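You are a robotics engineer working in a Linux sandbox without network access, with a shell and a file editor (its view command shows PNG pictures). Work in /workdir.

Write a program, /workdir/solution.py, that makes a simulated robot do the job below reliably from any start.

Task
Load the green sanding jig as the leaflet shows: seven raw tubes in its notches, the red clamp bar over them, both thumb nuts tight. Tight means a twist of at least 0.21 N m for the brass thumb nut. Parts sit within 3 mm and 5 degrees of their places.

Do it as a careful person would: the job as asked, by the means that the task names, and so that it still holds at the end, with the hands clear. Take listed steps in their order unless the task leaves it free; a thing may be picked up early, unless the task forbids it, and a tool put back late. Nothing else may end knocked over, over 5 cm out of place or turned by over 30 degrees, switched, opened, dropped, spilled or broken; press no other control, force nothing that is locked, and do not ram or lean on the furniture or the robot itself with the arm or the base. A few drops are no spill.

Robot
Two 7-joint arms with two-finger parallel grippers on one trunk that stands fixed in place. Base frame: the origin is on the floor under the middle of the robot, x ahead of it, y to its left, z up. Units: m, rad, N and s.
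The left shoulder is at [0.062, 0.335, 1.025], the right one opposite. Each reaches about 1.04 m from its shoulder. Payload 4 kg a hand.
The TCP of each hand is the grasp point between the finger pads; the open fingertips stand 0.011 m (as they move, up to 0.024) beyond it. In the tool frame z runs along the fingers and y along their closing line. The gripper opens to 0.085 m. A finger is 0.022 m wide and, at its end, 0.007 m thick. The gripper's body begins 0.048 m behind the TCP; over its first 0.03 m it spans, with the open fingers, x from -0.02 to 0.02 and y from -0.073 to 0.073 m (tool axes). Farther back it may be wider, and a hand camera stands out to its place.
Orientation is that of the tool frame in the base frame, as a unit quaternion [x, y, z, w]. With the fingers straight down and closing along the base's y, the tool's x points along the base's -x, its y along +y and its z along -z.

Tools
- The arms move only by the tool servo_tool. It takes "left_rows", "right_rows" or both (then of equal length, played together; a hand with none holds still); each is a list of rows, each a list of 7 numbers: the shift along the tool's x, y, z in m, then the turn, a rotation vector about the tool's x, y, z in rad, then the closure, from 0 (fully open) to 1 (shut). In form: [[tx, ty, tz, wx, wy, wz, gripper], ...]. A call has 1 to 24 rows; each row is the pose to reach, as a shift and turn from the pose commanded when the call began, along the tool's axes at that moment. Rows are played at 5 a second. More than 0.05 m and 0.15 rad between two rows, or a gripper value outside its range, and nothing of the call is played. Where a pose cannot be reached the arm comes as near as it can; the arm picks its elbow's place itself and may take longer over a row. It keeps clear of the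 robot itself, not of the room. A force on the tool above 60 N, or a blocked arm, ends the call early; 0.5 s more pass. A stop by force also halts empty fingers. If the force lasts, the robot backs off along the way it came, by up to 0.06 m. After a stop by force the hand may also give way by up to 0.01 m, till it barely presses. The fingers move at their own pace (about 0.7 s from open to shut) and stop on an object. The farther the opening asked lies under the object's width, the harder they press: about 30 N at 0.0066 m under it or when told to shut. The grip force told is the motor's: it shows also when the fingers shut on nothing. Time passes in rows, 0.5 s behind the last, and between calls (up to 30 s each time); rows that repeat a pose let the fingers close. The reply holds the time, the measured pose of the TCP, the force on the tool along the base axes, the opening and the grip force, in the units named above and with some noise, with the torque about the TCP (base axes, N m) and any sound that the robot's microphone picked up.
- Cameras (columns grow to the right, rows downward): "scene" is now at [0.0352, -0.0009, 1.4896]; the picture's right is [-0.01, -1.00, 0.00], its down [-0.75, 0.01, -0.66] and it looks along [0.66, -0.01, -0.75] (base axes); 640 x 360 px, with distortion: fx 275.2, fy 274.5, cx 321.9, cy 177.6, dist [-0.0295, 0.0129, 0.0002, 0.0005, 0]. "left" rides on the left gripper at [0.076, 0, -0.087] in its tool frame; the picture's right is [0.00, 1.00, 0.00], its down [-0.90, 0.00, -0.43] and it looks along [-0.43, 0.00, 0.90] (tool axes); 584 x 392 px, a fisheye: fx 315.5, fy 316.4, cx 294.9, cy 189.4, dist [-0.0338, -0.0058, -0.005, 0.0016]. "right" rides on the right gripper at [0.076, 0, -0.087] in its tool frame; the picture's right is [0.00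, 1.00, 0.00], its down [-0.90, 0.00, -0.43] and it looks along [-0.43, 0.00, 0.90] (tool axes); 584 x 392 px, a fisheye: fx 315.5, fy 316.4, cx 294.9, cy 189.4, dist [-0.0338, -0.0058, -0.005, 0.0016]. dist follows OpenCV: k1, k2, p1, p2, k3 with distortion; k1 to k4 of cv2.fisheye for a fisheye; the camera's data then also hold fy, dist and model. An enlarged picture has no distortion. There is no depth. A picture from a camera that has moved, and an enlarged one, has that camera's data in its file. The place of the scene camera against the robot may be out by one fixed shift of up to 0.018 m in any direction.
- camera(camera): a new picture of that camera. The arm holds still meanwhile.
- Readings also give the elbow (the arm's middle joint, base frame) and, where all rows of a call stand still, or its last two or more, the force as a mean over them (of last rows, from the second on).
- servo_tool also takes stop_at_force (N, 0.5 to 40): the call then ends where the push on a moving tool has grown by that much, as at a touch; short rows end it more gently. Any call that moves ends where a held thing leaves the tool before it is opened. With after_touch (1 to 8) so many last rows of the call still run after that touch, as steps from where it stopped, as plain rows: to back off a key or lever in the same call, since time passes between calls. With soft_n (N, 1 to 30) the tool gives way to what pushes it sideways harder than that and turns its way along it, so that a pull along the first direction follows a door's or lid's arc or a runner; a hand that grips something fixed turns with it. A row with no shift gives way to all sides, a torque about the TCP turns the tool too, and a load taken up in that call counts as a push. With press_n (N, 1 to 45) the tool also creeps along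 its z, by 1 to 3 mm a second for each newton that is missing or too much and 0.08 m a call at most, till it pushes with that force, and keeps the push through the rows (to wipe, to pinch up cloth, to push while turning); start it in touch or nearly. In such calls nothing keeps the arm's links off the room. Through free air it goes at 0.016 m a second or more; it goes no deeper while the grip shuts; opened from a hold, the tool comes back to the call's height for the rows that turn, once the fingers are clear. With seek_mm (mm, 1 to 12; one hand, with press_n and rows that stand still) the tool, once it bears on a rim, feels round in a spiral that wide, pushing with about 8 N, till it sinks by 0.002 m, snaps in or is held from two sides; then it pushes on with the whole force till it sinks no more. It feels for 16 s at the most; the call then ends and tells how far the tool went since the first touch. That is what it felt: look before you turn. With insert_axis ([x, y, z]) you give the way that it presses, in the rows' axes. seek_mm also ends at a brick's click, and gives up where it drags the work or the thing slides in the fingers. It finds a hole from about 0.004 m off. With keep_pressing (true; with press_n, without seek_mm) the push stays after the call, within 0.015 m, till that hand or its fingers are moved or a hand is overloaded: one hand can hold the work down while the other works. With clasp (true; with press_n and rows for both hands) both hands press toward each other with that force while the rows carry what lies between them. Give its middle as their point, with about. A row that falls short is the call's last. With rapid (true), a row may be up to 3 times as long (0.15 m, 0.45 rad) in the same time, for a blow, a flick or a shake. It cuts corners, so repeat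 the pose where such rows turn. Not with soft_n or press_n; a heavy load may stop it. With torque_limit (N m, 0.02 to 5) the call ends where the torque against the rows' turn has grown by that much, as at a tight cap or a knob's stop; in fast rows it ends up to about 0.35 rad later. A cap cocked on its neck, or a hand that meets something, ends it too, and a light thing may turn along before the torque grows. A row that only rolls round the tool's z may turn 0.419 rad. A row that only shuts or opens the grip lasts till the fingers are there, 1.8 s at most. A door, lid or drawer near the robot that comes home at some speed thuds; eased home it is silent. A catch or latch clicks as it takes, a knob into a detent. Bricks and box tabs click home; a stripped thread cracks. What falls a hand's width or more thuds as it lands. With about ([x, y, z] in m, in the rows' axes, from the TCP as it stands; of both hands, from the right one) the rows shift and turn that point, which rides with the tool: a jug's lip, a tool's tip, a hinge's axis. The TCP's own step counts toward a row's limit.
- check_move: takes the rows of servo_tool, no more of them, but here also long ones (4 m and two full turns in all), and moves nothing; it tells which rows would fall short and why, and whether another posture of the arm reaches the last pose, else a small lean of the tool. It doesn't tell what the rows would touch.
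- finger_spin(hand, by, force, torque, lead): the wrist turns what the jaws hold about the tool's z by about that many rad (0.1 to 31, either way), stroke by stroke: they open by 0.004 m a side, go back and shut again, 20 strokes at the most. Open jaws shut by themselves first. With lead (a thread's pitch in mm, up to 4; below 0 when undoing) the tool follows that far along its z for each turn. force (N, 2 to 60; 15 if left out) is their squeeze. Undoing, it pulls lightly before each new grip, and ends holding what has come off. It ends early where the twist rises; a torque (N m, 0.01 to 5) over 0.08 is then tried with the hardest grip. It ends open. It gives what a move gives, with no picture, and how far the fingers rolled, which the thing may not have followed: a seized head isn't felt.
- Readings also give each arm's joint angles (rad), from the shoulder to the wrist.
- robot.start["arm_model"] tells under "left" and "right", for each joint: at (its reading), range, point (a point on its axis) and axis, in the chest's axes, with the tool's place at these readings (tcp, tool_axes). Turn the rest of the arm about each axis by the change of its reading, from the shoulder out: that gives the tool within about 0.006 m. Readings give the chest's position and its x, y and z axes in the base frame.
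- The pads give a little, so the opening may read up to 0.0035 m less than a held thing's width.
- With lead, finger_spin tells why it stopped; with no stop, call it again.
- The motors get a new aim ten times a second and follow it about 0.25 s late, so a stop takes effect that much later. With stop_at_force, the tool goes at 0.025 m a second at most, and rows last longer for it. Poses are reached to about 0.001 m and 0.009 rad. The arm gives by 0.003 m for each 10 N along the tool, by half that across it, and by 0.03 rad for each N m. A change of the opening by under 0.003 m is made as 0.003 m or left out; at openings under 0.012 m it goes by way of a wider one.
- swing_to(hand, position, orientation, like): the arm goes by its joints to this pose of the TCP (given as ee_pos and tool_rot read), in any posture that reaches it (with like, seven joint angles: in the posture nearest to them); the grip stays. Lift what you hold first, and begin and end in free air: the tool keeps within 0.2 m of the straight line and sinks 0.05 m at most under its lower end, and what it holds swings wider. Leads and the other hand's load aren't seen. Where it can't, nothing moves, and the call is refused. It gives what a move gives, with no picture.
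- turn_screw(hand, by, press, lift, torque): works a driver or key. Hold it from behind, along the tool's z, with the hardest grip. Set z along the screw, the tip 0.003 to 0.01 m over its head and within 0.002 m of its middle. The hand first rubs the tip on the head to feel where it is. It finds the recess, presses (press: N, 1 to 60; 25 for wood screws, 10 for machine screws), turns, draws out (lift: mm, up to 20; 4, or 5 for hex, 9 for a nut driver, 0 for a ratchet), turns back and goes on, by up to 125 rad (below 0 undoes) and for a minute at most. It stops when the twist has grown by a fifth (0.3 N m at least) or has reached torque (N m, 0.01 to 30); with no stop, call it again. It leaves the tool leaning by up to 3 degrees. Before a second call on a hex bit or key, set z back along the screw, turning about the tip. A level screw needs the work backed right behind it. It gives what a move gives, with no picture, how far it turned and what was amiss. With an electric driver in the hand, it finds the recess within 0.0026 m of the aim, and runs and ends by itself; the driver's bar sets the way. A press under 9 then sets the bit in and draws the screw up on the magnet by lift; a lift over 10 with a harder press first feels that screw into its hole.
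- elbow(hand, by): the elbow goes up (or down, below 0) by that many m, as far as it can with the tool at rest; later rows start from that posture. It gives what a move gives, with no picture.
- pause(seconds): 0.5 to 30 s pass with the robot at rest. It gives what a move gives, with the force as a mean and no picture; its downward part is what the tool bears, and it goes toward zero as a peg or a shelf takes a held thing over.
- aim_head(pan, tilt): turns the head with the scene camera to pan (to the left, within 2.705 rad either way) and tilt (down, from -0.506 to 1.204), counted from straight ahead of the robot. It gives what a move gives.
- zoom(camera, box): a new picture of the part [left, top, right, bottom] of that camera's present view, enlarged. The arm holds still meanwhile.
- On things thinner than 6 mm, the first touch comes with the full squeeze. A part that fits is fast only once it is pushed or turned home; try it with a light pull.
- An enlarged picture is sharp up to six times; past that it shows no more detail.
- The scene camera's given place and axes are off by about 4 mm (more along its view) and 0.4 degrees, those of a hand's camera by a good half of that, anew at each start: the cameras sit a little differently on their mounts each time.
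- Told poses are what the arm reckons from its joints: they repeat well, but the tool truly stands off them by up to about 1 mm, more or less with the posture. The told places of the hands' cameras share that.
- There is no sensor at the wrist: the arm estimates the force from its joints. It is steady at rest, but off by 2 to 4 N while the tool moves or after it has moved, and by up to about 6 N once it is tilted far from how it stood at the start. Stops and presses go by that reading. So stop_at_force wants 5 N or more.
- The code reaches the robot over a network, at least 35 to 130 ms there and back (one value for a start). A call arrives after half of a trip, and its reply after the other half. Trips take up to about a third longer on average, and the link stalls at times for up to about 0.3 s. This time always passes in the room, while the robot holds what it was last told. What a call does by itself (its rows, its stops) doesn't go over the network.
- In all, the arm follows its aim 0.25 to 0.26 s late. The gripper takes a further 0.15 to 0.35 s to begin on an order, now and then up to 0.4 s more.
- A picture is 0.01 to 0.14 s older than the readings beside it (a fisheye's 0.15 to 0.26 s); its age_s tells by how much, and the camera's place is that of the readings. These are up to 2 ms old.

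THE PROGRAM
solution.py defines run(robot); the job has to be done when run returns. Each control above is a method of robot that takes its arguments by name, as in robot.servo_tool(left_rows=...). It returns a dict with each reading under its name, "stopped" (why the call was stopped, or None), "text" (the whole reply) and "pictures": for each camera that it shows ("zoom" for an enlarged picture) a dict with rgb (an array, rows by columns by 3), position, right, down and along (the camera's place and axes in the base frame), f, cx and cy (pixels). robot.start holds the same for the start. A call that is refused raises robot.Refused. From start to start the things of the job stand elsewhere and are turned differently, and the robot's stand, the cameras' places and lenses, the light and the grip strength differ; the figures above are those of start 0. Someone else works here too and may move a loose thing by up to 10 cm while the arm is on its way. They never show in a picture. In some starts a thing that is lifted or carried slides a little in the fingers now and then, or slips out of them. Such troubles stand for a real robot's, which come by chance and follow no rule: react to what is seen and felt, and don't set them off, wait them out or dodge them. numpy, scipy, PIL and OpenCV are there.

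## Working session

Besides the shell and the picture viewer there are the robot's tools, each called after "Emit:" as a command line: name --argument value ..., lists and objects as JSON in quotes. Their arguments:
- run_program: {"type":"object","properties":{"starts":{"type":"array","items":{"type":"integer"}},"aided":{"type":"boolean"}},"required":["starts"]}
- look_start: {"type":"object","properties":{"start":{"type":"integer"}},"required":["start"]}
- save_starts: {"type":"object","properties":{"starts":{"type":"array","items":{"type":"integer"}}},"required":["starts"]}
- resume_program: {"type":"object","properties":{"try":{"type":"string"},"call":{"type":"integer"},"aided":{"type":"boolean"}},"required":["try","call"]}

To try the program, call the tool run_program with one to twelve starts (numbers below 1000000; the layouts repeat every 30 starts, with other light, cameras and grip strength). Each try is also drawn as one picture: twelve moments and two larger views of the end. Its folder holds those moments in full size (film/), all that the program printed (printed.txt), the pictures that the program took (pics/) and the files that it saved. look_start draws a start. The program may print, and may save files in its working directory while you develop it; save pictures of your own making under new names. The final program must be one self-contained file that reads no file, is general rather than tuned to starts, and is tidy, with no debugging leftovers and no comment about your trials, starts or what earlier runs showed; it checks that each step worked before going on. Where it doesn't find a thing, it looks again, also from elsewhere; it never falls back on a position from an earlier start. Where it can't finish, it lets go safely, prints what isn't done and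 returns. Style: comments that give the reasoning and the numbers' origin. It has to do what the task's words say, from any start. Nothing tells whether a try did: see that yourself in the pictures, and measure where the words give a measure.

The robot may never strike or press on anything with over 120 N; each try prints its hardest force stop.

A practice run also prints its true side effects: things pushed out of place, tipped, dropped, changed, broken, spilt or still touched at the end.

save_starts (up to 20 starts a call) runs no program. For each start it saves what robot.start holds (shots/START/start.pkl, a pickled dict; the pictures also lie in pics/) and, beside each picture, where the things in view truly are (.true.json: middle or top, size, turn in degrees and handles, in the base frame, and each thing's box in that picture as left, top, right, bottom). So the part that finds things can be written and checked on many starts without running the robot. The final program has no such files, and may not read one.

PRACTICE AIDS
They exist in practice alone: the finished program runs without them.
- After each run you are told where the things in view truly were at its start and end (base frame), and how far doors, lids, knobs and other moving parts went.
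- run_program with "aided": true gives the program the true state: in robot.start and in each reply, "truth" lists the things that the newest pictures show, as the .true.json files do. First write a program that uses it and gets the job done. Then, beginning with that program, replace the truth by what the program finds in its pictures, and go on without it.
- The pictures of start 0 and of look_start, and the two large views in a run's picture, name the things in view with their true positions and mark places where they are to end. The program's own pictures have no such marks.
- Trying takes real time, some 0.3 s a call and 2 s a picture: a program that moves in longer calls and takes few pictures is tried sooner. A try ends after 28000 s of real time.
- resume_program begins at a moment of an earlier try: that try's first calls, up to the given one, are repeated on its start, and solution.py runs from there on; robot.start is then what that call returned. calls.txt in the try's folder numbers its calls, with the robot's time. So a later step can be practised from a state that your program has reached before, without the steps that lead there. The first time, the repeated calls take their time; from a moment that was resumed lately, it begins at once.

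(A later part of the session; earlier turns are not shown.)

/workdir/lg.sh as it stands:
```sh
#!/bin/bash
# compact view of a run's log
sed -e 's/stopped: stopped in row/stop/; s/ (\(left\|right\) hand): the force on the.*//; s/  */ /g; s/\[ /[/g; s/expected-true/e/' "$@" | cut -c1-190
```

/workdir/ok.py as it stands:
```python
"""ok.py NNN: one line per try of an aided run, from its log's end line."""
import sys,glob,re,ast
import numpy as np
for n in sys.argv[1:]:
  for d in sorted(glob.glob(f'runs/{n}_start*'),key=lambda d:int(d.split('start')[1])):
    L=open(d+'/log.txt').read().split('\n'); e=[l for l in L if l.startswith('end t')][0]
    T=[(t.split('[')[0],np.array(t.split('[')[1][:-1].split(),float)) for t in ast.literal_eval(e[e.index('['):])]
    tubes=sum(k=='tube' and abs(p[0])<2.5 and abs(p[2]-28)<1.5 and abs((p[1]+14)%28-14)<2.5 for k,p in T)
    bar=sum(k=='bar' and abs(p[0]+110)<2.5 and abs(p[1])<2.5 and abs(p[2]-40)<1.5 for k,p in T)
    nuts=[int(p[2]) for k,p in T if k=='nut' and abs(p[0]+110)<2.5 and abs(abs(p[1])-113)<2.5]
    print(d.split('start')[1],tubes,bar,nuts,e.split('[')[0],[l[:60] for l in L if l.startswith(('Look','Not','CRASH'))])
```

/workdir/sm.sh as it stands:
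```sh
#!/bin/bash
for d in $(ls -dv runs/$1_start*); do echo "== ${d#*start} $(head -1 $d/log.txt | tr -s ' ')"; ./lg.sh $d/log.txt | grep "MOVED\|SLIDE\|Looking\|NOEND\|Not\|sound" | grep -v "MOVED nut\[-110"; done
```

```bash
cd /workdir && python3 ok.py 044; ./sm.sh 044 | grep -v "^==" | head -40; ./lg.sh runs/044_start406/log.txt | grep -B8 -A16 "left the tool" | head -60; grep -h "stopped" runs/044_*/log.txt | sed 's/.*stopped: //' | cut -c1-60 | sed 's/[0-9]\+/N/g' | sort | uniq -c
```

```text
400 7 1 [62, 62] end t 452 real 364  []
401 7 1 [62, 62] end t 447 real 377  []
402 7 1 [62, 62] end t 431 real 351  []
403 7 1 [62, 62] end t 450 real 357  []
404 7 1 [62, 62] end t 445 real 368  []
405 7 1 [62, 62] end t 477 real 393  ['Looking again: the fingers do not hold the nut']
406 7 1 [62, 62] end t 485 real 397  ['Looking again: stopped in row 8 (left hand): the held thing ']
407 7 1 [62, 62] end t 439 real 356  []
408 7 1 [62, 62] end t 432 real 348  []
409 7 1 [62, 62] end t 450 real 368  []
410 7 1 [62, 62] end t 440 real 365  []
411 7 1 [62, 62] end t 489 real 403  []
 [205] MOVED nut[-136. 283. 8. -66. 0.] -> nut[-127. 193. 8. -64. 0.] hand 108 -> 59
Looking again: the fingers do not hold the nut
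Looking again: stopped in row 8 (left hand): the held thing left the tool
 [229] SLIDE nut [0.1 0.4 20.3 0. ] -> [1.1 0.3 17.7 0. ] z 80
 [188] SLIDE bar [0.9 -0.5 19.2 0. ] -> [-0.2 -0.3 21.7 0. ] z 102
 located bar[-55.3 214.3 6. -3.2 0. ] err [0.7 1.3 0. ] h-4 t0 -> ('[-0.7 0.1 0. ] h-5 t0', 'sup 0.92', 'p0')
 [183] left along 0 tilt 0.00 beyond 19.5 open 42 h -3 roll 0.0 -> bar[-110. 0. 40.3 -90. -0. ] roll 0.0 via 0
 end bar 0.50 -0.50 0.50 -0.50
 [190] carried gap 24.1 e [1. 0. 1.] h0 t1
 put e [1. 1. -0.7] h0 t0
[200] t 379 survey cbnnttttttt seated [1.7 0. 0. 0. 0. 0. 0. 0. ] moved ['bar[-111. -1. 41. -90. 0.]']
 located nut[-21.8 270.4 8. 0. 0. ] err [-0.8 -0.6 -0. ] h0 t0 -> ('[-0.8 -1.2 -0. ] h0 t0', 'sup 0.89', 'p0')
 [205] left along 0 tilt 0.00 beyond 17.5 open 46 h 0 roll 0.0 -> nut[-110. 113. 62. -22.5 0. ] roll 0.0 via 0
 [210] stop 8 (left hand): the held thing left the tool; the commanded p
Looking again: stopped in row 8 (left hand): the held thing left the tool
[216] t 405 survey cbnnttttttt seated [1.7 0. 0. 0. 0. 0. 0. 0. ] moved []
 located nut[-21.1 269.8 8. 0. 0. ] err [-1.1 -0.2 -0. ] h0 t0 -> ('[-1.1 -1. -0. ] h0 t0', 'sup 0.89', 'p0')
 [221] left along 0 tilt 0.00 beyond 17.5 open 46 h -23 roll 0.0 -> nut[-110. 113. 62. -22.5 0. ] roll 0.0 via 0
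 [227] carried gap 28.6 e [1. 0. 0.] h0 t1
 [228] stop 15
 put e [0. 0. -0.] h0 t0
[234] t 439 survey cbnnttttttt seated [1.7 1.2 0. 0. 0. 0. 0. 0. 0. ] moved ['nut[-110. 113. 62. 106. 0.]']
 nutx [-1.1 -0.2] False
 located nut[-141.8 298.1 8. 0. 0. ] err [-0.8 0.1 -0. ] h0 t0 -> ('[-1. -1.4 0. ] h0 t0', 'sup 0.89', 'p0')
 [239] left along 0 tilt 0.45 beyond 21.5 open 46 h 90 roll 0.0 -> nut[-110. -113. 62. -45. 0.] roll 0.0 via 2
 [247] carried gap 28.9 e [1. 1. 1.] h0 t1
 [248] stop 13
 put e [0. 0. -0.] h0 t0
[254] t 485 survey cbnnttttttt seated [1.6 1.1 1.4 0. 0. 0. 0. 0. 0. 0. ] moved ['nut[-110. -113. 62. -77. 0.]']
 nutx [-1.1 -0.1] False
 nutx [-1.4 0.4] False
      1 Looking again: stopped in row N (left hand): the held thing 
      3 stopped in row N (left hand): it sank and bears again, or is
     18 stopped in row N (left hand): the force on the tool changed
      1 stopped in row N (left hand): the held thing left the tool; 
      3 stopped in row N (right hand): the force on the tool change
```

Emit:
run_program --starts '[412,413,414,415,416,417,418,419,420,421,422,423]' --aided true

```text
start 412: the program ran to its end; ended at 464 s after 253 calls; force stops 0; side effects: none; picture: runs/045_start412/film.png
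truly, at the start (base frame, m): raw tube middle [0.699, -0.284, 0.762], turned -4.0 degrees; raw tube middle [0.701, -0.253, 0.762], turned -4.0 degrees; raw tube middle [0.704, -0.222, 0.762], turned -4.0 degrees; raw tube middle [0.706, -0.191, 0.762], turned -4.0 degrees; raw tube middle [0.708, -0.16, 0.762], turned -4.0 degrees; raw tube middle [0.71, -0.129, 0.762], turned -4.0 degrees; raw tube middle [0.713, -0.098, 0.762], turned -4.0 degrees; red clamp bar middle [0.688, 0.237, 0.746], turned -173.0 degrees; brass thumb nut middle [0.59, 0.314, 0.748], turned -150.0 degrees; brass thumb nut middle [0.831, 0.344, 0.748], turned -107.0 degrees; long wooden cradle middle [0.706, -0.191, 0.751], turned -4.0 degrees
truly, at the end (base frame, m): raw tube middle [0.735, -0.006, 0.768], turned 0.0 degrees; raw tube middle [0.735, 0.022, 0.768], turned 0.0 degrees; raw tube middle [0.734, 0.05, 0.768], turned 0.0 degrees; raw tube middle [0.735, 0.079, 0.768], turned 0.0 degrees; raw tube middle [0.734, 0.106, 0.768], turned 0.0 degrees; raw tube middle [0.735, 0.134, 0.768], turned 0.0 degrees; raw tube middle [0.736, 0.162, 0.768], turned 0.0 degrees; red clamp bar middle [0.625, 0.078, 0.78], turned 90.0 degrees; brass thumb nut middle [0.625, 0.191, 0.802], turned -164.0 degrees; brass thumb nut middle [0.625, -0.035, 0.802], turned -128.0 degrees; long wooden cradle middle [0.706, -0.191, 0.751], turned -4.0 degrees
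Looking again: stopped in row 7 (left hand): the held thing left the tool
Done: the jig is loaded and both nuts are tight.

start 413: the program ran to its end; ended at 587 s after 306 calls; force stops 1, the hardest at 60 N; side effects: none; picture: runs/045_start413/film.png
truly, at the start (base frame, m): raw tube middle [0.672, -0.375, 0.762], turned -1.0 degrees; raw tube middle [0.672, -0.344, 0.762], turned -1.0 degrees; raw tube middle [0.673, -0.313, 0.762], turned -1.0 degrees; raw tube middle [0.674, -0.282, 0.762], turned -1.0 degrees; raw tube middle [0.674, -0.251, 0.762], turned -1.0 degrees; raw tube middle [0.77, -0.017, 0.756], turned -91.0 degrees; raw tube middle [0.635, 0.069, 0.757], turned 120.0 degrees; red clamp bar middle [0.637, 0.172, 0.746], turned -4.0 degrees; brass thumb nut middle [0.662, 0.263, 0.748], turned 133.0 degrees; brass thumb nut middle [0.837, 0.239, 0.748], turned -22.0 degrees; long wooden cradle middle [0.674, -0.282, 0.751], turned -1.0 degrees
truly, at the end (base frame, m): raw tube middle [0.685, -0.106, 0.768], turned 0.0 degrees; raw tube middle [0.685, -0.078, 0.768], turned 0.0 degrees; raw tube middle [0.686, -0.049, 0.768], turned 0.0 degrees; raw tube middle [0.685, -0.022, 0.768], turned 0.0 degrees; raw tube middle [0.686, 0.007, 0.768], turned 0.0 degrees; raw tube middle [0.686, 0.062, 0.768], turned 180.0 degrees; raw tube middle [0.686, 0.034, 0.768], turned 0.0 degrees; red clamp bar middle [0.576, -0.021, 0.78], turned -90.0 degrees; brass thumb nut middle [0.575, 0.091, 0.802], turned 112.0 degrees; brass thumb nut middle [0.575, -0.135, 0.802], turned -90.0 degrees; long wooden cradle middle [0.674, -0.282, 0.751], turned -1.0 degrees
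Looking again: stopped in row 7 (right hand): the held thing left the tool
Looking again: stopped in row 9 (left hand): the force on the tool changed by as much as was asked
Done: the jig is loaded and both nuts are tight.

start 414: the program ran to its end; ended at 463 s after 241 calls; force stops 0; side effects: none; picture: runs/045_start414/film.png
truly, at the start (base frame, m): raw tube middle [0.662, -0.438, 0.762], turned -2.0 degrees; raw tube middle [0.663, -0.407, 0.762], turned -2.0 degrees; raw tube middle [0.664, -0.376, 0.762], turned -2.0 degrees; raw tube middle [0.666, -0.345, 0.762], turned -2.0 degrees; raw tube middle [0.667, -0.314, 0.762], turned -2.0 degrees; raw tube middle [0.668, -0.283, 0.762], turned -2.0 degrees; raw tube middle [0.682, -0.221, 0.746], turned 2.0 degrees; red clamp bar middle [0.647, 0.094, 0.746], turned 1.0 degrees; brass thumb nut middle [0.728, 0.222, 0.748], turned 67.0 degrees; brass thumb nut middle [0.833, 0.17, 0.748], turned -2.0 degrees; long wooden cradle middle [0.666, -0.345, 0.751], turned -2.0 degrees
truly, at the end (base frame, m): raw tube middle [0.684, -0.128, 0.768], turned 0.0 degrees; raw tube middle [0.685, -0.1, 0.768], turned 0.0 degrees; raw tube middle [0.685, -0.071, 0.768], turned 0.0 degrees; raw tube middle [0.685, -0.043, 0.768], turned 0.0 degrees; raw tube middle [0.686, -0.016, 0.768], turned 0.0 degrees; raw tube middle [0.685, 0.013, 0.768], turned 0.0 degrees; raw tube middle [0.685, -0.156, 0.768], turned 0.0 degrees; red clamp bar middle [0.576, -0.072, 0.78], turned -90.0 degrees; brass thumb nut middle [0.575, -0.185, 0.802], turned 29.0 degrees; brass thumb nut middle [0.575, 0.041, 0.802], turned -20.0 degrees; long wooden cradle middle [0.666, -0.346, 0.751], turned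 -2.0 degrees
Done: the jig is loaded and both nuts are tight.

start 415: the program ran to its end; ended at 451 s after 237 calls; force stops 0; side effects: none; picture: runs/045_start415/film.png
truly, at the start (base frame, m): raw tube middle [0.666, -0.371, 0.762], turned 0.0 degrees; raw tube middle [0.666, -0.34, 0.762], turned 0.0 degrees; raw tube middle [0.666, -0.309, 0.762], turned 0.0 degrees; raw tube middle [0.666, -0.278, 0.762], turned 0.0 degrees; raw tube middle [0.666, -0.247, 0.762], turned 0.0 degrees; raw tube middle [0.665, -0.216, 0.762], turned 0.0 degrees; raw tube middle [0.727, 0.056, 0.757], turned -71.0 degrees; red clamp bar middle [0.694, 0.153, 0.746], turned -5.0 degrees; brass thumb nut middle [0.62, 0.271, 0.748], turned 71.0 degrees; brass thumb nut middle [0.753, 0.218, 0.748], turned -95.0 degrees; long wooden cradle middle [0.666, -0.278, 0.751], turned 0.0 degrees
truly, at the end (base frame, m): raw tube middle [0.685, -0.106, 0.768], turned 0.0 degrees; raw tube middle [0.686, -0.077, 0.768], turned 0.0 degrees; raw tube middle [0.685, -0.05, 0.768], turned 0.0 degrees; raw tube middle [0.685, -0.021, 0.768], turned 0.0 degrees; raw tube middle [0.685, 0.007, 0.768], turned 0.0 degrees; raw tube middle [0.685, 0.035, 0.768], turned 0.0 degrees; raw tube middle [0.685, 0.062, 0.768], turned 0.0 degrees; red clamp bar middle [0.575, -0.022, 0.78], turned -90.0 degrees; brass thumb nut middle [0.575, 0.091, 0.802], turned 72.0 degrees; brass thumb nut middle [0.575, -0.135, 0.802], turned -143.0 degrees; long wooden cradle middle [0.666, -0.278, 0.751], turned 0.0 degrees
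Done: the jig is loaded and both nuts are tight.

start 416: the program ran to its end; ended at 461 s after 237 calls; force stops 0; side effects: none; picture: runs/045_start416/film.png
truly, at the start (base frame, m): raw tube middle [0.708, -0.231, 0.762], turned -4.0 degrees; raw tube middle [0.711, -0.2, 0.762], turned -4.0 degrees; raw tube middle [0.713, -0.169, 0.762], turned -4.0 degrees; raw tube middle [0.715, -0.138, 0.762], turned -4.0 degrees; raw tube middle [0.718, -0.107, 0.762], turned -4.0 degrees; raw tube middle [0.643, 0.242, 0.756], turned -56.0 degrees; raw tube middle [0.722, -0.045, 0.762], turned -4.0 degrees; red clamp bar middle [0.721, 0.341, 0.746], turned -2.0 degrees; brass thumb nut middle [0.78, 0.404, 0.748], turned -61.0 degrees; brass thumb nut middle [0.663, 0.422, 0.748], turned -29.0 degrees; long wooden cradle middle [0.715, -0.138, 0.751], turned -4.0 degrees
truly, at the end (base frame, m): raw tube middle [0.735, 0.044, 0.768], turned 0.0 degrees; raw tube middle [0.735, 0.072, 0.768], turned 0.0 degrees; raw tube middle [0.734, 0.1, 0.768], turned 0.0 degrees; raw tube middle [0.735, 0.128, 0.768], turned 0.0 degrees; raw tube middle [0.735, 0.157, 0.768], turned 0.0 degrees; raw tube middle [0.736, 0.213, 0.768], turned 0.0 degrees; raw tube middle [0.734, 0.185, 0.768], turned 0.0 degrees; red clamp bar middle [0.625, 0.128, 0.78], turned -90.0 degrees; brass thumb nut middle [0.625, 0.241, 0.802], turned -60.0 degrees; brass thumb nut middle [0.625, 0.015, 0.802], turned -34.0 degrees
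Done: the jig is loaded and both nuts are tight.

start 417: the program ran to its end; ended at 483 s after 254 calls; force stops 0; side effects: none; picture: runs/045_start417/film.png
truly, at the start (base frame, m): raw tube middle [0.685, -0.323, 0.762], turned 0.0 degrees; raw tube middle [0.738, -0.359, 0.746], turned -1.0 degrees; raw tube middle [0.685, -0.261, 0.762], turned 0.0 degrees; raw tube middle [0.685, -0.23, 0.762], turned 0.0 degrees; raw tube middle [0.685, -0.199, 0.762], turned 0.0 degrees; raw tube middle [0.685, -0.168, 0.762], turned 0.0 degrees; raw tube middle [0.685, -0.137, 0.762], turned 0.0 degrees; red clamp bar middle [0.662, 0.331, 0.746], turned 8.0 degrees; brass thumb nut middle [0.76, 0.223, 0.748], turned 35.0 degrees; brass thumb nut middle [0.574, 0.221, 0.748], turned -84.0 degrees; long wooden cradle middle [0.685, -0.23, 0.751], turned 0.0 degrees
truly, at the end (base frame, m): raw tube middle [0.684, 0.113, 0.768], turned 0.0 degrees; raw tube middle [0.686, -0.056, 0.768], turned 0.0 degrees; raw tube middle [0.685, -0.028, 0.768], turned 0.0 degrees; raw tube middle [0.685, 0.0, 0.768], turned 0.0 degrees; raw tube middle [0.685, 0.028, 0.768], turned 0.0 degrees; raw tube middle [0.685, 0.057, 0.768], turned 0.0 degrees; raw tube middle [0.685, 0.084, 0.768], turned 0.0 degrees; red clamp bar middle [0.575, 0.028, 0.78], turned -90.0 degrees; brass thumb nut middle [0.575, -0.085, 0.802], turned -6.0 degrees; brass thumb nut middle [0.575, 0.141, 0.802], turned -84.0 degrees; long wooden cradle middle [0.685, -0.23, 0.751], turned 0.0 degrees
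Looking again: the fingers do not hold the bar
Done: the jig is loaded and both nuts are tight.

start 418: the program ran to its end; ended at 455 s after 238 calls; force stops 0; side effects: none; picture: runs/045_start418/film.png
truly, at the start (base frame, m): raw tube middle [0.67, -0.279, 0.762], turned 4.0 degrees; raw tube middle [0.667, -0.248, 0.762], turned 4.0 degrees; raw tube middle [0.665, -0.217, 0.762], turned 4.0 degrees; raw tube middle [0.663, -0.186, 0.762], turned 4.0 degrees; raw tube middle [0.656, 0.108, 0.756], turned -62.0 degrees; raw tube middle [0.658, -0.124, 0.762], turned 4.0 degrees; raw tube middle [0.655, -0.093, 0.762], turned 4.0 degrees; red clamp bar middle [0.675, 0.277, 0.746], turned 0.0 degrees; brass thumb nut middle [0.771, 0.348, 0.748], turned 44.0 degrees; brass thumb nut middle [0.589, 0.336, 0.748], turned 32.0 degrees; long wooden cradle middle [0.663, -0.186, 0.751], turned 4.0 degrees
truly, at the end (base frame, m): raw tube middle [0.685, -0.006, 0.768], turned 0.0 degrees; raw tube middle [0.685, 0.022, 0.768], turned 0.0 degrees; raw tube middle [0.686, 0.05, 0.768], turned 0.0 degrees; raw tube middle [0.685, 0.078, 0.768], turned 0.0 degrees; raw tube middle [0.685, 0.163, 0.768], turned 0.0 degrees; raw tube middle [0.685, 0.107, 0.768], turned 0.0 degrees; raw tube middle [0.684, 0.134, 0.768], turned 0.0 degrees; red clamp bar middle [0.575, 0.077, 0.78], turned -90.0 degrees; brass thumb nut middle [0.575, -0.035, 0.802], turned -1.0 degrees; brass thumb nut middle [0.575, 0.191, 0.802], turned 23.0 degrees; long wooden cradle middle [0.663, -0.186, 0.751], turned 4.0 degrees
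Done: the jig is loaded and both nuts are tight.

start 419: the program ran to its end; ended at 485 s after 255 calls; force stops 0; side effects: none; picture: runs/045_start419/film.png
truly, at the start (base frame, m): raw tube middle [0.671, -0.228, 0.762], turned 1.0 degrees; raw tube middle [0.647, -0.019, 0.746], turned 1.0 degrees; raw tube middle [0.67, -0.166, 0.762], turned 1.0 degrees; raw tube middle [0.669, -0.135, 0.762], turned 1.0 degrees; raw tube middle [0.669, -0.104, 0.762], turned 1.0 degrees; raw tube middle [0.668, -0.073, 0.762], turned 1.0 degrees; raw tube middle [0.627, 0.182, 0.759], turned -102.0 degrees; red clamp bar middle [0.675, 0.308, 0.746], turned -2.0 degrees; brass thumb nut middle [0.644, 0.401, 0.748], turned -141.0 degrees; brass thumb nut middle [0.731, 0.422, 0.748], turned 173.0 degrees; long wooden cradle middle [0.669, -0.135, 0.751], turned 1.0 degrees
truly, at the end (base frame, m): raw tube middle [0.684, 0.128, 0.768], turned 0.0 degrees; raw tube middle [0.686, 0.044, 0.768], turned 0.0 degrees; raw tube middle [0.685, 0.073, 0.768], turned 0.0 degrees; raw tube middle [0.685, 0.1, 0.768], turned 0.0 degrees; raw tube middle [0.685, 0.156, 0.768], turned 0.0 degrees; raw tube middle [0.686, 0.184, 0.768], turned 0.0 degrees; raw tube middle [0.686, 0.212, 0.768], turned 0.0 degrees; red clamp bar middle [0.575, 0.127, 0.78], turned -90.0 degrees; brass thumb nut middle [0.575, 0.241, 0.802], turned -140.0 degrees; brass thumb nut middle [0.575, 0.015, 0.802], turned 142.0 degrees
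Done: the jig is loaded and both nuts are tight.

start 420: the program ran to its end; ended at 439 s after 237 calls; force stops 0; side effects: none; picture: runs/045_start420/film.png
truly, at the start (base frame, m): raw tube middle [0.706, -0.374, 0.762], turned -2.0 degrees; raw tube middle [0.707, -0.343, 0.762], turned -2.0 degrees; raw tube middle [0.709, -0.312, 0.762], turned -2.0 degrees; raw tube middle [0.71, -0.281, 0.762], turned -2.0 degrees; raw tube middle [0.711, -0.25, 0.762], turned -2.0 degrees; raw tube middle [0.712, -0.219, 0.762], turned -2.0 degrees; raw tube middle [0.714, -0.188, 0.762], turned -2.0 degrees; red clamp bar middle [0.755, 0.157, 0.746], turned 2.0 degrees; brass thumb nut middle [0.584, 0.228, 0.748], turned -80.0 degrees; brass thumb nut middle [0.708, 0.257, 0.748], turned -104.0 degrees; long wooden cradle middle [0.71, -0.281, 0.751], turned -2.0 degrees
truly, at the end (base frame, m): raw tube middle [0.735, -0.106, 0.768], turned 0.0 degrees; raw tube middle [0.735, -0.077, 0.768], turned 0.0 degrees; raw tube middle [0.735, -0.05, 0.768], turned 0.0 degrees; raw tube middle [0.735, -0.022, 0.768], turned 0.0 degrees; raw tube middle [0.734, 0.007, 0.768], turned 0.0 degrees; raw tube middle [0.735, 0.035, 0.768], turned 0.0 degrees; raw tube middle [0.735, 0.062, 0.768], turned 0.0 degrees; red clamp bar middle [0.625, -0.023, 0.78], turned -90.0 degrees; brass thumb nut middle [0.625, 0.091, 0.802], turned -80.0 degrees; brass thumb nut middle [0.625, -0.135, 0.802], turned -150.0 degrees; long wooden cradle middle [0.71, -0.281, 0.751], turned -2.0 degrees
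Done: the jig is loaded and both nuts are tight.

start 421: the program ran to its end; ended at 459 s after 241 calls; force stops 0; side effects: none; picture: runs/045_start421/film.png
truly, at the start (base frame, m): raw tube middle [0.661, -0.327, 0.762], turned -3.0 degrees; raw tube middle [0.663, -0.296, 0.762], turned -3.0 degrees; raw tube middle [0.664, -0.265, 0.762], turned -3.0 degrees; raw tube middle [0.665, -0.234, 0.762], turned -3.0 degrees; raw tube middle [0.61, 0.1, 0.758], turned -96.0 degrees; raw tube middle [0.668, -0.172, 0.762], turned -3.0 degrees; raw tube middle [0.669, -0.141, 0.762], turned -3.0 degrees; red clamp bar middle [0.66, 0.195, 0.746], turned -179.0 degrees; brass thumb nut middle [0.593, 0.355, 0.748], turned 20.0 degrees; brass thumb nut middle [0.528, 0.277, 0.748], turned 109.0 degrees; long wooden cradle middle [0.665, -0.234, 0.751], turned -3.0 degrees
truly, at the end (base frame, m): raw tube middle [0.684, -0.056, 0.768], turned 0.0 degrees; raw tube middle [0.685, -0.027, 0.768], turned 0.0 degrees; raw tube middle [0.685, 0.0, 0.768], turned 0.0 degrees; raw tube middle [0.685, 0.029, 0.768], turned 0.0 degrees; raw tube middle [0.684, 0.112, 0.768], turned 0.0 degrees; raw tube middle [0.684, 0.057, 0.768], turned 0.0 degrees; raw tube middle [0.685, 0.084, 0.768], turned 0.0 degrees; red clamp bar middle [0.575, 0.028, 0.78], turned 90.0 degrees; brass thumb nut middle [0.575, -0.085, 0.802], turned 152.0 degrees; brass thumb nut middle [0.575, 0.141, 0.802], turned 86.0 degrees; long wooden cradle middle [0.665, -0.234, 0.751], turned -3.0 degrees
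Done: the jig is loaded and both nuts are tight.

start 422: the program ran to its end; ended at 442 s after 238 calls; force stops 0; side effects: none; picture: runs/045_start422/film.png
truly, at the start (base frame, m): raw tube middle [0.618, -0.334, 0.762], turned 0.0 degrees; raw tube middle [0.618, -0.303, 0.762], turned 0.0 degrees; raw tube middle [0.618, -0.272, 0.762], turned 0.0 degrees; raw tube middle [0.618, -0.241, 0.762], turned 0.0 degrees; raw tube middle [0.618, -0.21, 0.762], turned 0.0 degrees; raw tube middle [0.618, -0.179, 0.762], turned 0.0 degrees; raw tube middle [0.618, -0.148, 0.762], turned 0.0 degrees; red clamp bar middle [0.674, 0.223, 0.746], turned -7.0 degrees; brass thumb nut middle [0.804, 0.304, 0.748], turned 6.0 degrees; brass thumb nut middle [0.712, 0.298, 0.748], turned 115.0 degrees; long wooden cradle middle [0.618, -0.241, 0.751], turned 0.0 degrees
truly, at the end (base frame, m): raw tube middle [0.686, -0.056, 0.768], turned 0.0 degrees; raw tube middle [0.685, -0.028, 0.768], turned 0.0 degrees; raw tube middle [0.685, 0.0, 0.768], turned 0.0 degrees; raw tube middle [0.686, 0.028, 0.768], turned 0.0 degrees; raw tube middle [0.685, 0.057, 0.768], turned 0.0 degrees; raw tube middle [0.686, 0.085, 0.768], turned 0.0 degrees; raw tube middle [0.685, 0.112, 0.768], turned 0.0 degrees; red clamp bar middle [0.575, 0.028, 0.78], turned -90.0 degrees; brass thumb nut middle [0.575, -0.085, 0.802], turned -37.0 degrees; brass thumb nut middle [0.575, 0.141, 0.802], turned 91.0 degrees; long wooden cradle middle [0.618, -0.241, 0.751], turned 0.0 degrees
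Done: the jig is loaded and both nuts are tight.

start 423: the program ran to its end; ended at 440 s after 239 calls; force stops 0; side effects: none; picture: runs/045_start423/film.png
truly, at the start (base frame, m): raw tube middle [0.66, -0.375, 0.762], turned -3.0 degrees; raw tube middle [0.662, -0.344, 0.762], turned -3.0 degrees; raw tube middle [0.664, -0.313, 0.762], turned -3.0 degrees; raw tube middle [0.665, -0.282, 0.762], turned -3.0 degrees; raw tube middle [0.667, -0.251, 0.762], turned -3.0 degrees; raw tube middle [0.669, -0.22, 0.762], turned -3.0 degrees; raw tube middle [0.73, 0.053, 0.757], turned -106.0 degrees; red clamp bar middle [0.676, 0.169, 0.746], turned -1.0 degrees; brass thumb nut middle [0.608, 0.25, 0.748], turned 18.0 degrees; brass thumb nut middle [0.772, 0.242, 0.748], turned -157.0 degrees; long wooden cradle middle [0.665, -0.282, 0.751], turned -3.0 degrees
truly, at the end (base frame, m): raw tube middle [0.685, -0.106, 0.768], turned 0.0 degrees; raw tube middle [0.684, -0.077, 0.768], turned 0.0 degrees; raw tube middle [0.685, -0.05, 0.768], turned 0.0 degrees; raw tube middle [0.684, -0.021, 0.768], turned 0.0 degrees; raw tube middle [0.686, 0.007, 0.768], turned 0.0 degrees; raw tube middle [0.685, 0.034, 0.768], turned 0.0 degrees; raw tube middle [0.686, 0.063, 0.768], turned 0.0 degrees; red clamp bar middle [0.575, -0.021, 0.78], turned -90.0 degrees; brass thumb nut middle [0.575, 0.091, 0.802], turned -5.0 degrees; brass thumb nut middle [0.575, -0.135, 0.802], turned 136.0 degrees; long wooden cradle middle [0.665, -0.283, 0.751], turned -3.0 degrees
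Done: the jig is loaded and both nuts are tight.
```

```bash
cd /workdir; python3 ok.py 045; ./lg.sh runs/045_start412/log.txt | grep -B3 -A6 "held thing left" | head -20; echo; ./lg.sh runs/045_start413/log.txt | grep -v "^ end\|nutx" | head -60
```

```text
412 7 1 [62, 62] end t 462 real 378  ['Looking again: stopped in row 7 (left hand): the held thing ']
413 7 1 [62, 62] end t 586 real 471  ['Looking again: stopped in row 7 (right hand): the held thing', 'Looking again: stopped in row 9 (left hand): the force on th']
414 7 1 [62, 62] end t 461 real 382  []
415 7 1 [62, 62] end t 449 real 358  []
416 7 1 [62, 62] end t 459 real 358  []
417 7 1 [62, 62] end t 481 real 380  ['Looking again: the fingers do not hold the bar']
418 7 1 [62, 62] end t 453 real 363  []
419 7 1 [62, 62] end t 483 real 391  []
420 7 1 [62, 62] end t 437 real 349  []
421 7 1 [62, 62] end t 456 real 365  []
422 7 1 [62, 62] end t 440 real 350  []
423 7 1 [62, 62] end t 438 real 352  []
 nutx [-1.6 -0.7] False
 located nut[93.5 265.6 8. 0. 0. ] err [-2.5 -0.4 -0. ] h0 t0 -> ('[-2. -0. 0.] h0 t0', 'sup 0.90', 'p0')
 [221] left along 0 tilt 0.30 beyond 19.5 open 46 h -0 roll 0.0 -> nut[-110. -113. 62. -22.5 0. ] roll 0.0 via 0
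 [227] stop 7 (left hand): the held thing left the tool; the commanded p
Looking again: stopped in row 7 (left hand): the held thing left the tool
[233] t 427 survey cbnnttttttt seated [2. 1.8 0. 0. 0. 0. 0. 0. 0. ] moved ['nut[-91. 204. 8. -108. 0.]']
 nutx [-1.7 -0.7] False
 located nut[-96.7 201.4 8. 0. 0. ] err [-5.7 -2.6 -0. ] h0 t180 -> ('[-1.9 -1.1 -0. ] h0 t180', 'sup 0.76', 'p0')
 [238] left along 0 tilt 0.00 beyond 17.5 open 46 h 0 roll 0.0 -> nut[-110. -113. 62. -22.5 0. ] roll 0.0 via 0
 [244] SLIDE nut [1.7 0.1 17.2 0. ] -> [1.5 0.8 20.3 0. ] z 104
 [244] carried gap 28.1 e [0. 0. 2.] h0 t180

jig [685. -22. 740.] [10.7 1.9 -0.5] [0.4 0.4 -0.3] [-0.5 -0.1 -0.8] t 66 0.91 0.86 0.85
[43] t 66 survey ctttttttbnn seated [] moved []
 located tube[-49.2 92.6 16.4 -60.8 0. ] err [0.8 1.6 -0.6] h-13 t0 -> ('[0.3 2.4 -0.6] h-2 t0', 'sup 0.88', 'p-0')
 located bar[-47.7 194. 6. -4.4 0. ] err [0.3 0. 0. ] h-6 t0 -> ('[0.1 -0.1 0. ] h-7 t0', 'sup 0.87', 'p-0')
 [49] right along -20 tilt 0.00 beyond 21.5 open 31 h 120 roll -0.1 -> tube[-9.8 -167.3 22. -1.1 0. ] roll 0.0 via 0
 [56] carried gap 12.4 e [1.2 0.7 -0.3] h-1 t8
 put e [1.2 -0.3 -0. ] h-1 t0
[64] t 112 survey ctttttttbnn seated [] moved ['tube[-11. -167. 22. -1. 0.]']
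 located tube[86.4 5.5 16.4 -90.6 -0. ] err [1.4 0.5 0.4] h7 t0 -> ('[0.4 -0.9 0.4] h3 t0', 'sup 0.94', 'p0')
 located tube[-10.9 -166.9 22.1 -1.3 0. ] err [0.1 0.1 0.1] h-6 t0 -> None
 located bar[-47.7 194. 6. -4.3 0. ] err [0.3 0. 0. ] h-6 t0 -> None
 [73] stop 11
 [74] MOVED tube[86. 4. 16. -91. 0.] -> tube[83. 4. 16. -91. 0.] hand 78 -> 74
[80] t 158 survey ctttttttbnn seated [] moved []
 located tube[84.5 4.9 16.4 88.7 0. ] err [1.5 0.9 0.4] h-6 t113 -> ('[1.2 -0.6 0.4] h-4 t113', 'sup 0.94', 'p-0')
 located tube[-11.1 -167. 22. -1.3 -0. ] err [-0.1 0. 0. ] h-5 t0 -> None
 located bar[-47.7 194. 6. -4.3 0. ] err [0.3 0. 0. ] h-6 t0 -> None
 [85] right along -120 tilt 0.15 beyond 23.2 open 31 h 89 roll -0.1 -> tube[-10.3 -198.5 22. -1.1 0. ] roll 0.0 via 0
 [91] SLIDE tube [119.3 1.4 42.1 0. ] -> [113. 0.3 68.6 0. ] z 92
 [92] SLIDE tube [113. 0.3 68.6 0. ] -> [104.7 -1.8 86.1 0. ] z 135
 [93] stop 7 (right hand): the held thing left the tool; the commanded 
Looking again: stopped in row 7 (right hand): the held thing left the tool
[98] t 196 survey ctttttttbnn seated [] moved ['tube[47. -39. 26. -107. 0.]']
 located tube[55.9 -42.1 16.4 76.7 0. ] err [8.9 -3.1 -9.6] h65 t69 -> ('[0.1 0.2 0. ] h6 t69', 'sup 0.93', 'p-63')
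 located tube[-10.8 -166.9 22. -1.3 -0. ] err [0.2 0.1 0. ] h-5 t0 -> None
 [103] right along 0 tilt 0.30 beyond 17.5 open 31 h 73 roll 0.0 -> tube[0. 84. 28. 0. 0.] roll 0.0 via 0
 [109] carried gap 12.4 e [-1. 0. -1.3] h0 t68
 [111] stop 11
 put e [-1. 0. -0.] h0 t68
[117] t 233 survey ctttttttbnn seated [1.4] moved ['tube[1. 84. 28. 180. 0.]']
 located tube[-10.8 -167. 22. -1.3 -0. ] err [0.2 0. 0. ] h-5 t0 -> ('[0.3 0.1 0.1] h-5 t0', 'sup 0.67', 'p0')
 [122] right along 0 tilt 0.15 beyond 17.5 open 31 h -1 roll 0.0 -> tube[0. 56. 28. 0. 0.] roll 0.0 via 0
 [128] carried gap 12.4 e [0. -0. -1.3] h0 t0
 put e [-1. -0. -0.] h0 t0
[136] t 268 survey ctttttttbnn seated [1.4 1.2] moved ['tube[1. 56. 28. 0. 0.]']
 located tube[-10.6 -230.1 22.1 -0.9 0. ] err [0.4 -1.1 0.1] h2 t0 -> ('[0.5 -0.9 0. ] h6 t0', 'sup 0.67', 'p-0')
 located tube[-12. -261. 22. -1. -0.] err [-1. -1. 0.] h-0 t0 -> ('[-0.2 -0.8 0. ] h5 t0', 'sup 0.69', 'p-0')
 [141] right along 0 tilt 0.15 beyond 17.5 open 19 h -1 roll 0.0 -> tube[0. 28. 28. -0. 0.] roll 0.0 via 0
 [147] carried gap 12.4 e [1. -0. 0.7] h-0 t1
 put e [-1. -0. -0.] h-0 t0
[155] t 303 survey ctttttttbnn seated [1.4 1.5 1.4] moved ['tube[1. 28. 28. 0. 0.]']
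 located tube[-11.9 -261.2 22.1 -1. 0. ] err [-0.9 -1.2 0.1] h-1 t0 -> ('[-0.4 -1. 0. ] h5 t0', 'sup 0.70', 'p-0')
 located tube[-12.4 -292.3 22. -1. -0. ] err [-0.4 -1.3 0. ] h0 t0 -> ('[-0.1 -0.9 0. ] h4 t0', 'sup 0.69', 'p-0')
 [160] right along 0 tilt 0.15 beyond 17.5 open 19 h -1 roll 0.0 -> tube[0. 0. 28. -0. 0.] roll 0.0 via 0
 [166] carried gap 12.4 e [1. -0. 0.7] h0 t1
 put e [0. -0. -0.] h0 t0
[174] t 338 survey ctttttttbnn seated [1.6 2.1 1.2 1. ] moved ['tube[0. 0. 28. 0. 0.]']
 located tube[-12.5 -292.4 22.1 -0.9 0. ] err [-0.5 -1.4 0.1] h1 t0 -> ('[0.1 -0.5 0. ] h3 t0', 'sup 0.67', 'p-0')
 located tube[-13.1 -323.2 22.1 -1. 0. ] err [-0.1 -1.2 0.1] h-0 t0 -> ('[0.5 -1.2 0. ] h8 t0', 'sup 0.70', 'p0')
 [179] right along 0 tilt 0.00 beyond 17.5 open 19 h -1 roll 0.0 -> tube[0. -28. 28. 0. 0.] roll 0.0 via 0
 [185] carried gap 12.4 e [0. 0. -0.3] h0 t1
 put e [-1. 0. -0.] h0 t0
[194] t 376 survey ctttttttbnn seated [1.8 1.6 1.7 1.6 1.3] moved ['tube[1. -28. 28. 0. 0.]']
 located tube[-13.1 -323.5 22.1 -0.9 0. ] err [-0.1 -1.5 0.1] h2 t0 -> ('[0.7 -0.8 0. ] h2 t0', 'sup 0.67', 'p-0')
 located tube[-13.9 -355. 22. -0.8 -0. ] err [-0.9 -2. 0. ] h3 t0 -> ('[-0.1 -2. 0.1] h13 t0', 'sup 0.76', 'p0')
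 [199] right along 0 tilt 0.00 beyond 17.5 open 19 h -1 roll 0.0 -> tube[0. -56. 28. 0. 0.] roll 0.0 via 0
 [205] carried gap 12.4 e [0. -0. -0.3] h0 t0
 put e [0. -0. -0.] h0 t0
[213] t 411 survey ctttttttbnn seated [1.6 1.9 1.7 1.2 1.7 1.1] moved ['tube[0. -56. 28. 0. 0.]']
 located tube[-14.1 -355. 22. -0.6 -0. ] err [-1.1 -2. 0. ] h7 t0 -> ('[0.1 -0.6 0.1] h4 t0', 'sup 0.74', 'p0')
```

```bash
cd /workdir && ./lg.sh runs/045_start413/log.txt | grep -v "^ end\|nutx" | sed -n '61,100p' | cut -c1-170; grep -n "" runs/045_start413/calls.txt | sed -n '244,262p' | cut -c1-200
```

```text
 [218] right along 0 tilt 0.00 beyond 17.5 open 31 h -1 roll 0.0 -> tube[0. -84. 28. -0. 0.] roll 0.0 via 0
 [224] carried gap 12.4 e [0. -0. -0.3] h0 t1
 put e [0. -0. -0.] h0 t0
[232] t 446 survey ctttttttbnn seated [2. 2. 1.8 1.5 1.3 1.6 1.5] moved ['tube[0. -84. 28. 0. 0.]']
 located bar[-47.7 194. 6. -4.3 0. ] err [0.3 0. 0. ] h-6 t0 -> ('[0.3 -0.2 0. ] h-6 t0', 'sup 0.92', 'p0')
 [237] left along 0 tilt 0.00 beyond 19.5 open 42 h -4 roll 0.0 -> bar[-110. 0. 40.3 -90. -0. ] roll 0.0 via 0
 [239] MOVED bar[-48. 194. 6. -4. 0.] -> bar[13. 170. 6. -4. 0.] hand 106 -> 58
 [240] stop 9
Looking again: stopped in row 9
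[245] t 468 survey ctttttttbnn seated [1.8 2. 1.5 1.9 1.8 1.1 1.5] moved ['bar[14. 170. 6. -4. 0.]']
 located bar[14.2 170.7 6. -4.5 0. ] err [0.2 0.7 0. ] h-8 t0 -> ('[0.3 0.1 0. ] h-8 t0', 'sup 0.90', 'p0')
 [250] left along 0 tilt 0.00 beyond 19.5 open 42 h -4 roll 0.0 -> bar[-110. 0. 40.3 -90. -0. ] roll 0.0 via 0
 [257] carried gap 24.0 e [-1. -1. 0.] h-0 t0
 put e [-1. -1. 0.3] h-0 t0
[267] t 513 survey cbnnttttttt seated [0.7 0. 0. 0. 0. 0. 0. 0. ] moved ['bar[-109. 1. 40. -90. 0.]']
 located nut[-24.6 284.4 8. 0. 0. ] err [-1.6 -0.6 -0. ] h0 t0 -> ('[-0.4 -0.5 -0. ] h0 t0', 'sup 0.76', 'p0')
 [272] left along 0 tilt 0.00 beyond 19.5 open 40 h -0 roll 0.1 -> nut[-110. 113. 62. -22.5 0. ] roll 0.0 via 0
 [278] carried gap 28.7 e [0. 0. 0.] h0 t6
 [279] stop 14
 put e [0. 0. -0.] h0 t0
[285] t 547 survey cbnnttttttt seated [1.1 1.3 0. 0. 0. 0. 0. 0. 0. ] moved ['nut[-110. 113. 62. 112. 0.]']
 located nut[150. 260.7 8. 0. 0. ] err [-2. -0.3 -0. ] h0 t0 -> ('[0.6 0.8 0. ] h0 t0', 'sup 0.82', 'p0')
 [290] left along 0 tilt 0.30 beyond 19.5 open 35 h 23 roll 0.0 -> nut[-110. -113. 62. -45. 0.] roll 0.0 via 0
 [297] carried gap 27.5 e [0. 0. 0.] h0 t0
 [298] stop 14
 put e [0. 0. -0.] h0 t0
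[304] t 586 survey cbnnttttttt seated [0.7 1.2 1.4 0. 0. 0. 0. 0. 0. 0. ] moved ['nut[-110. -113. 62. -90. 0.]']
[306] t 586 survey cbnnttttttt seated [0.7 1.3 1.5 0. 0. 0. 0. 0. 0. 0. ] moved []
Done: the jig is loaded and both nuts are tight.
end t 586 real 471 ['tube[0. -84. 28. 0. 0.]', 'tube[0. -56. 28. 0. 0.]', 'tube[1. -27. 28. 0. 0.]', 'tube[0. 0. 28. 0. 0.]', 'tube[1. 29. 28. 0. 0.]', 'tube[1. 84. 28. 1
244:244 467.6 s zoom
245:245 467.7 s zoom
246:246 471.7 s servo_tool
247:247 474.0 s servo_tool
248:248 474.1 s zoom
249:249 475.9 s servo_tool
250:250 475.9 s zoom
251:251 477.8 s servo_tool
252:252 480.3 s servo_tool
253:253 482.9 s servo_tool
254:254 484.7 s servo_tool
255:255 484.8 s zoom
256:256 489.0 s servo_tool
257:257 492.7 s servo_tool
258:258 494.1 s servo_tool
259:259 496.1 s servo_tool
260:260 499.8 s servo_tool
261:261 503.2 s servo_tool
262:262 505.0 s servo_tool
```

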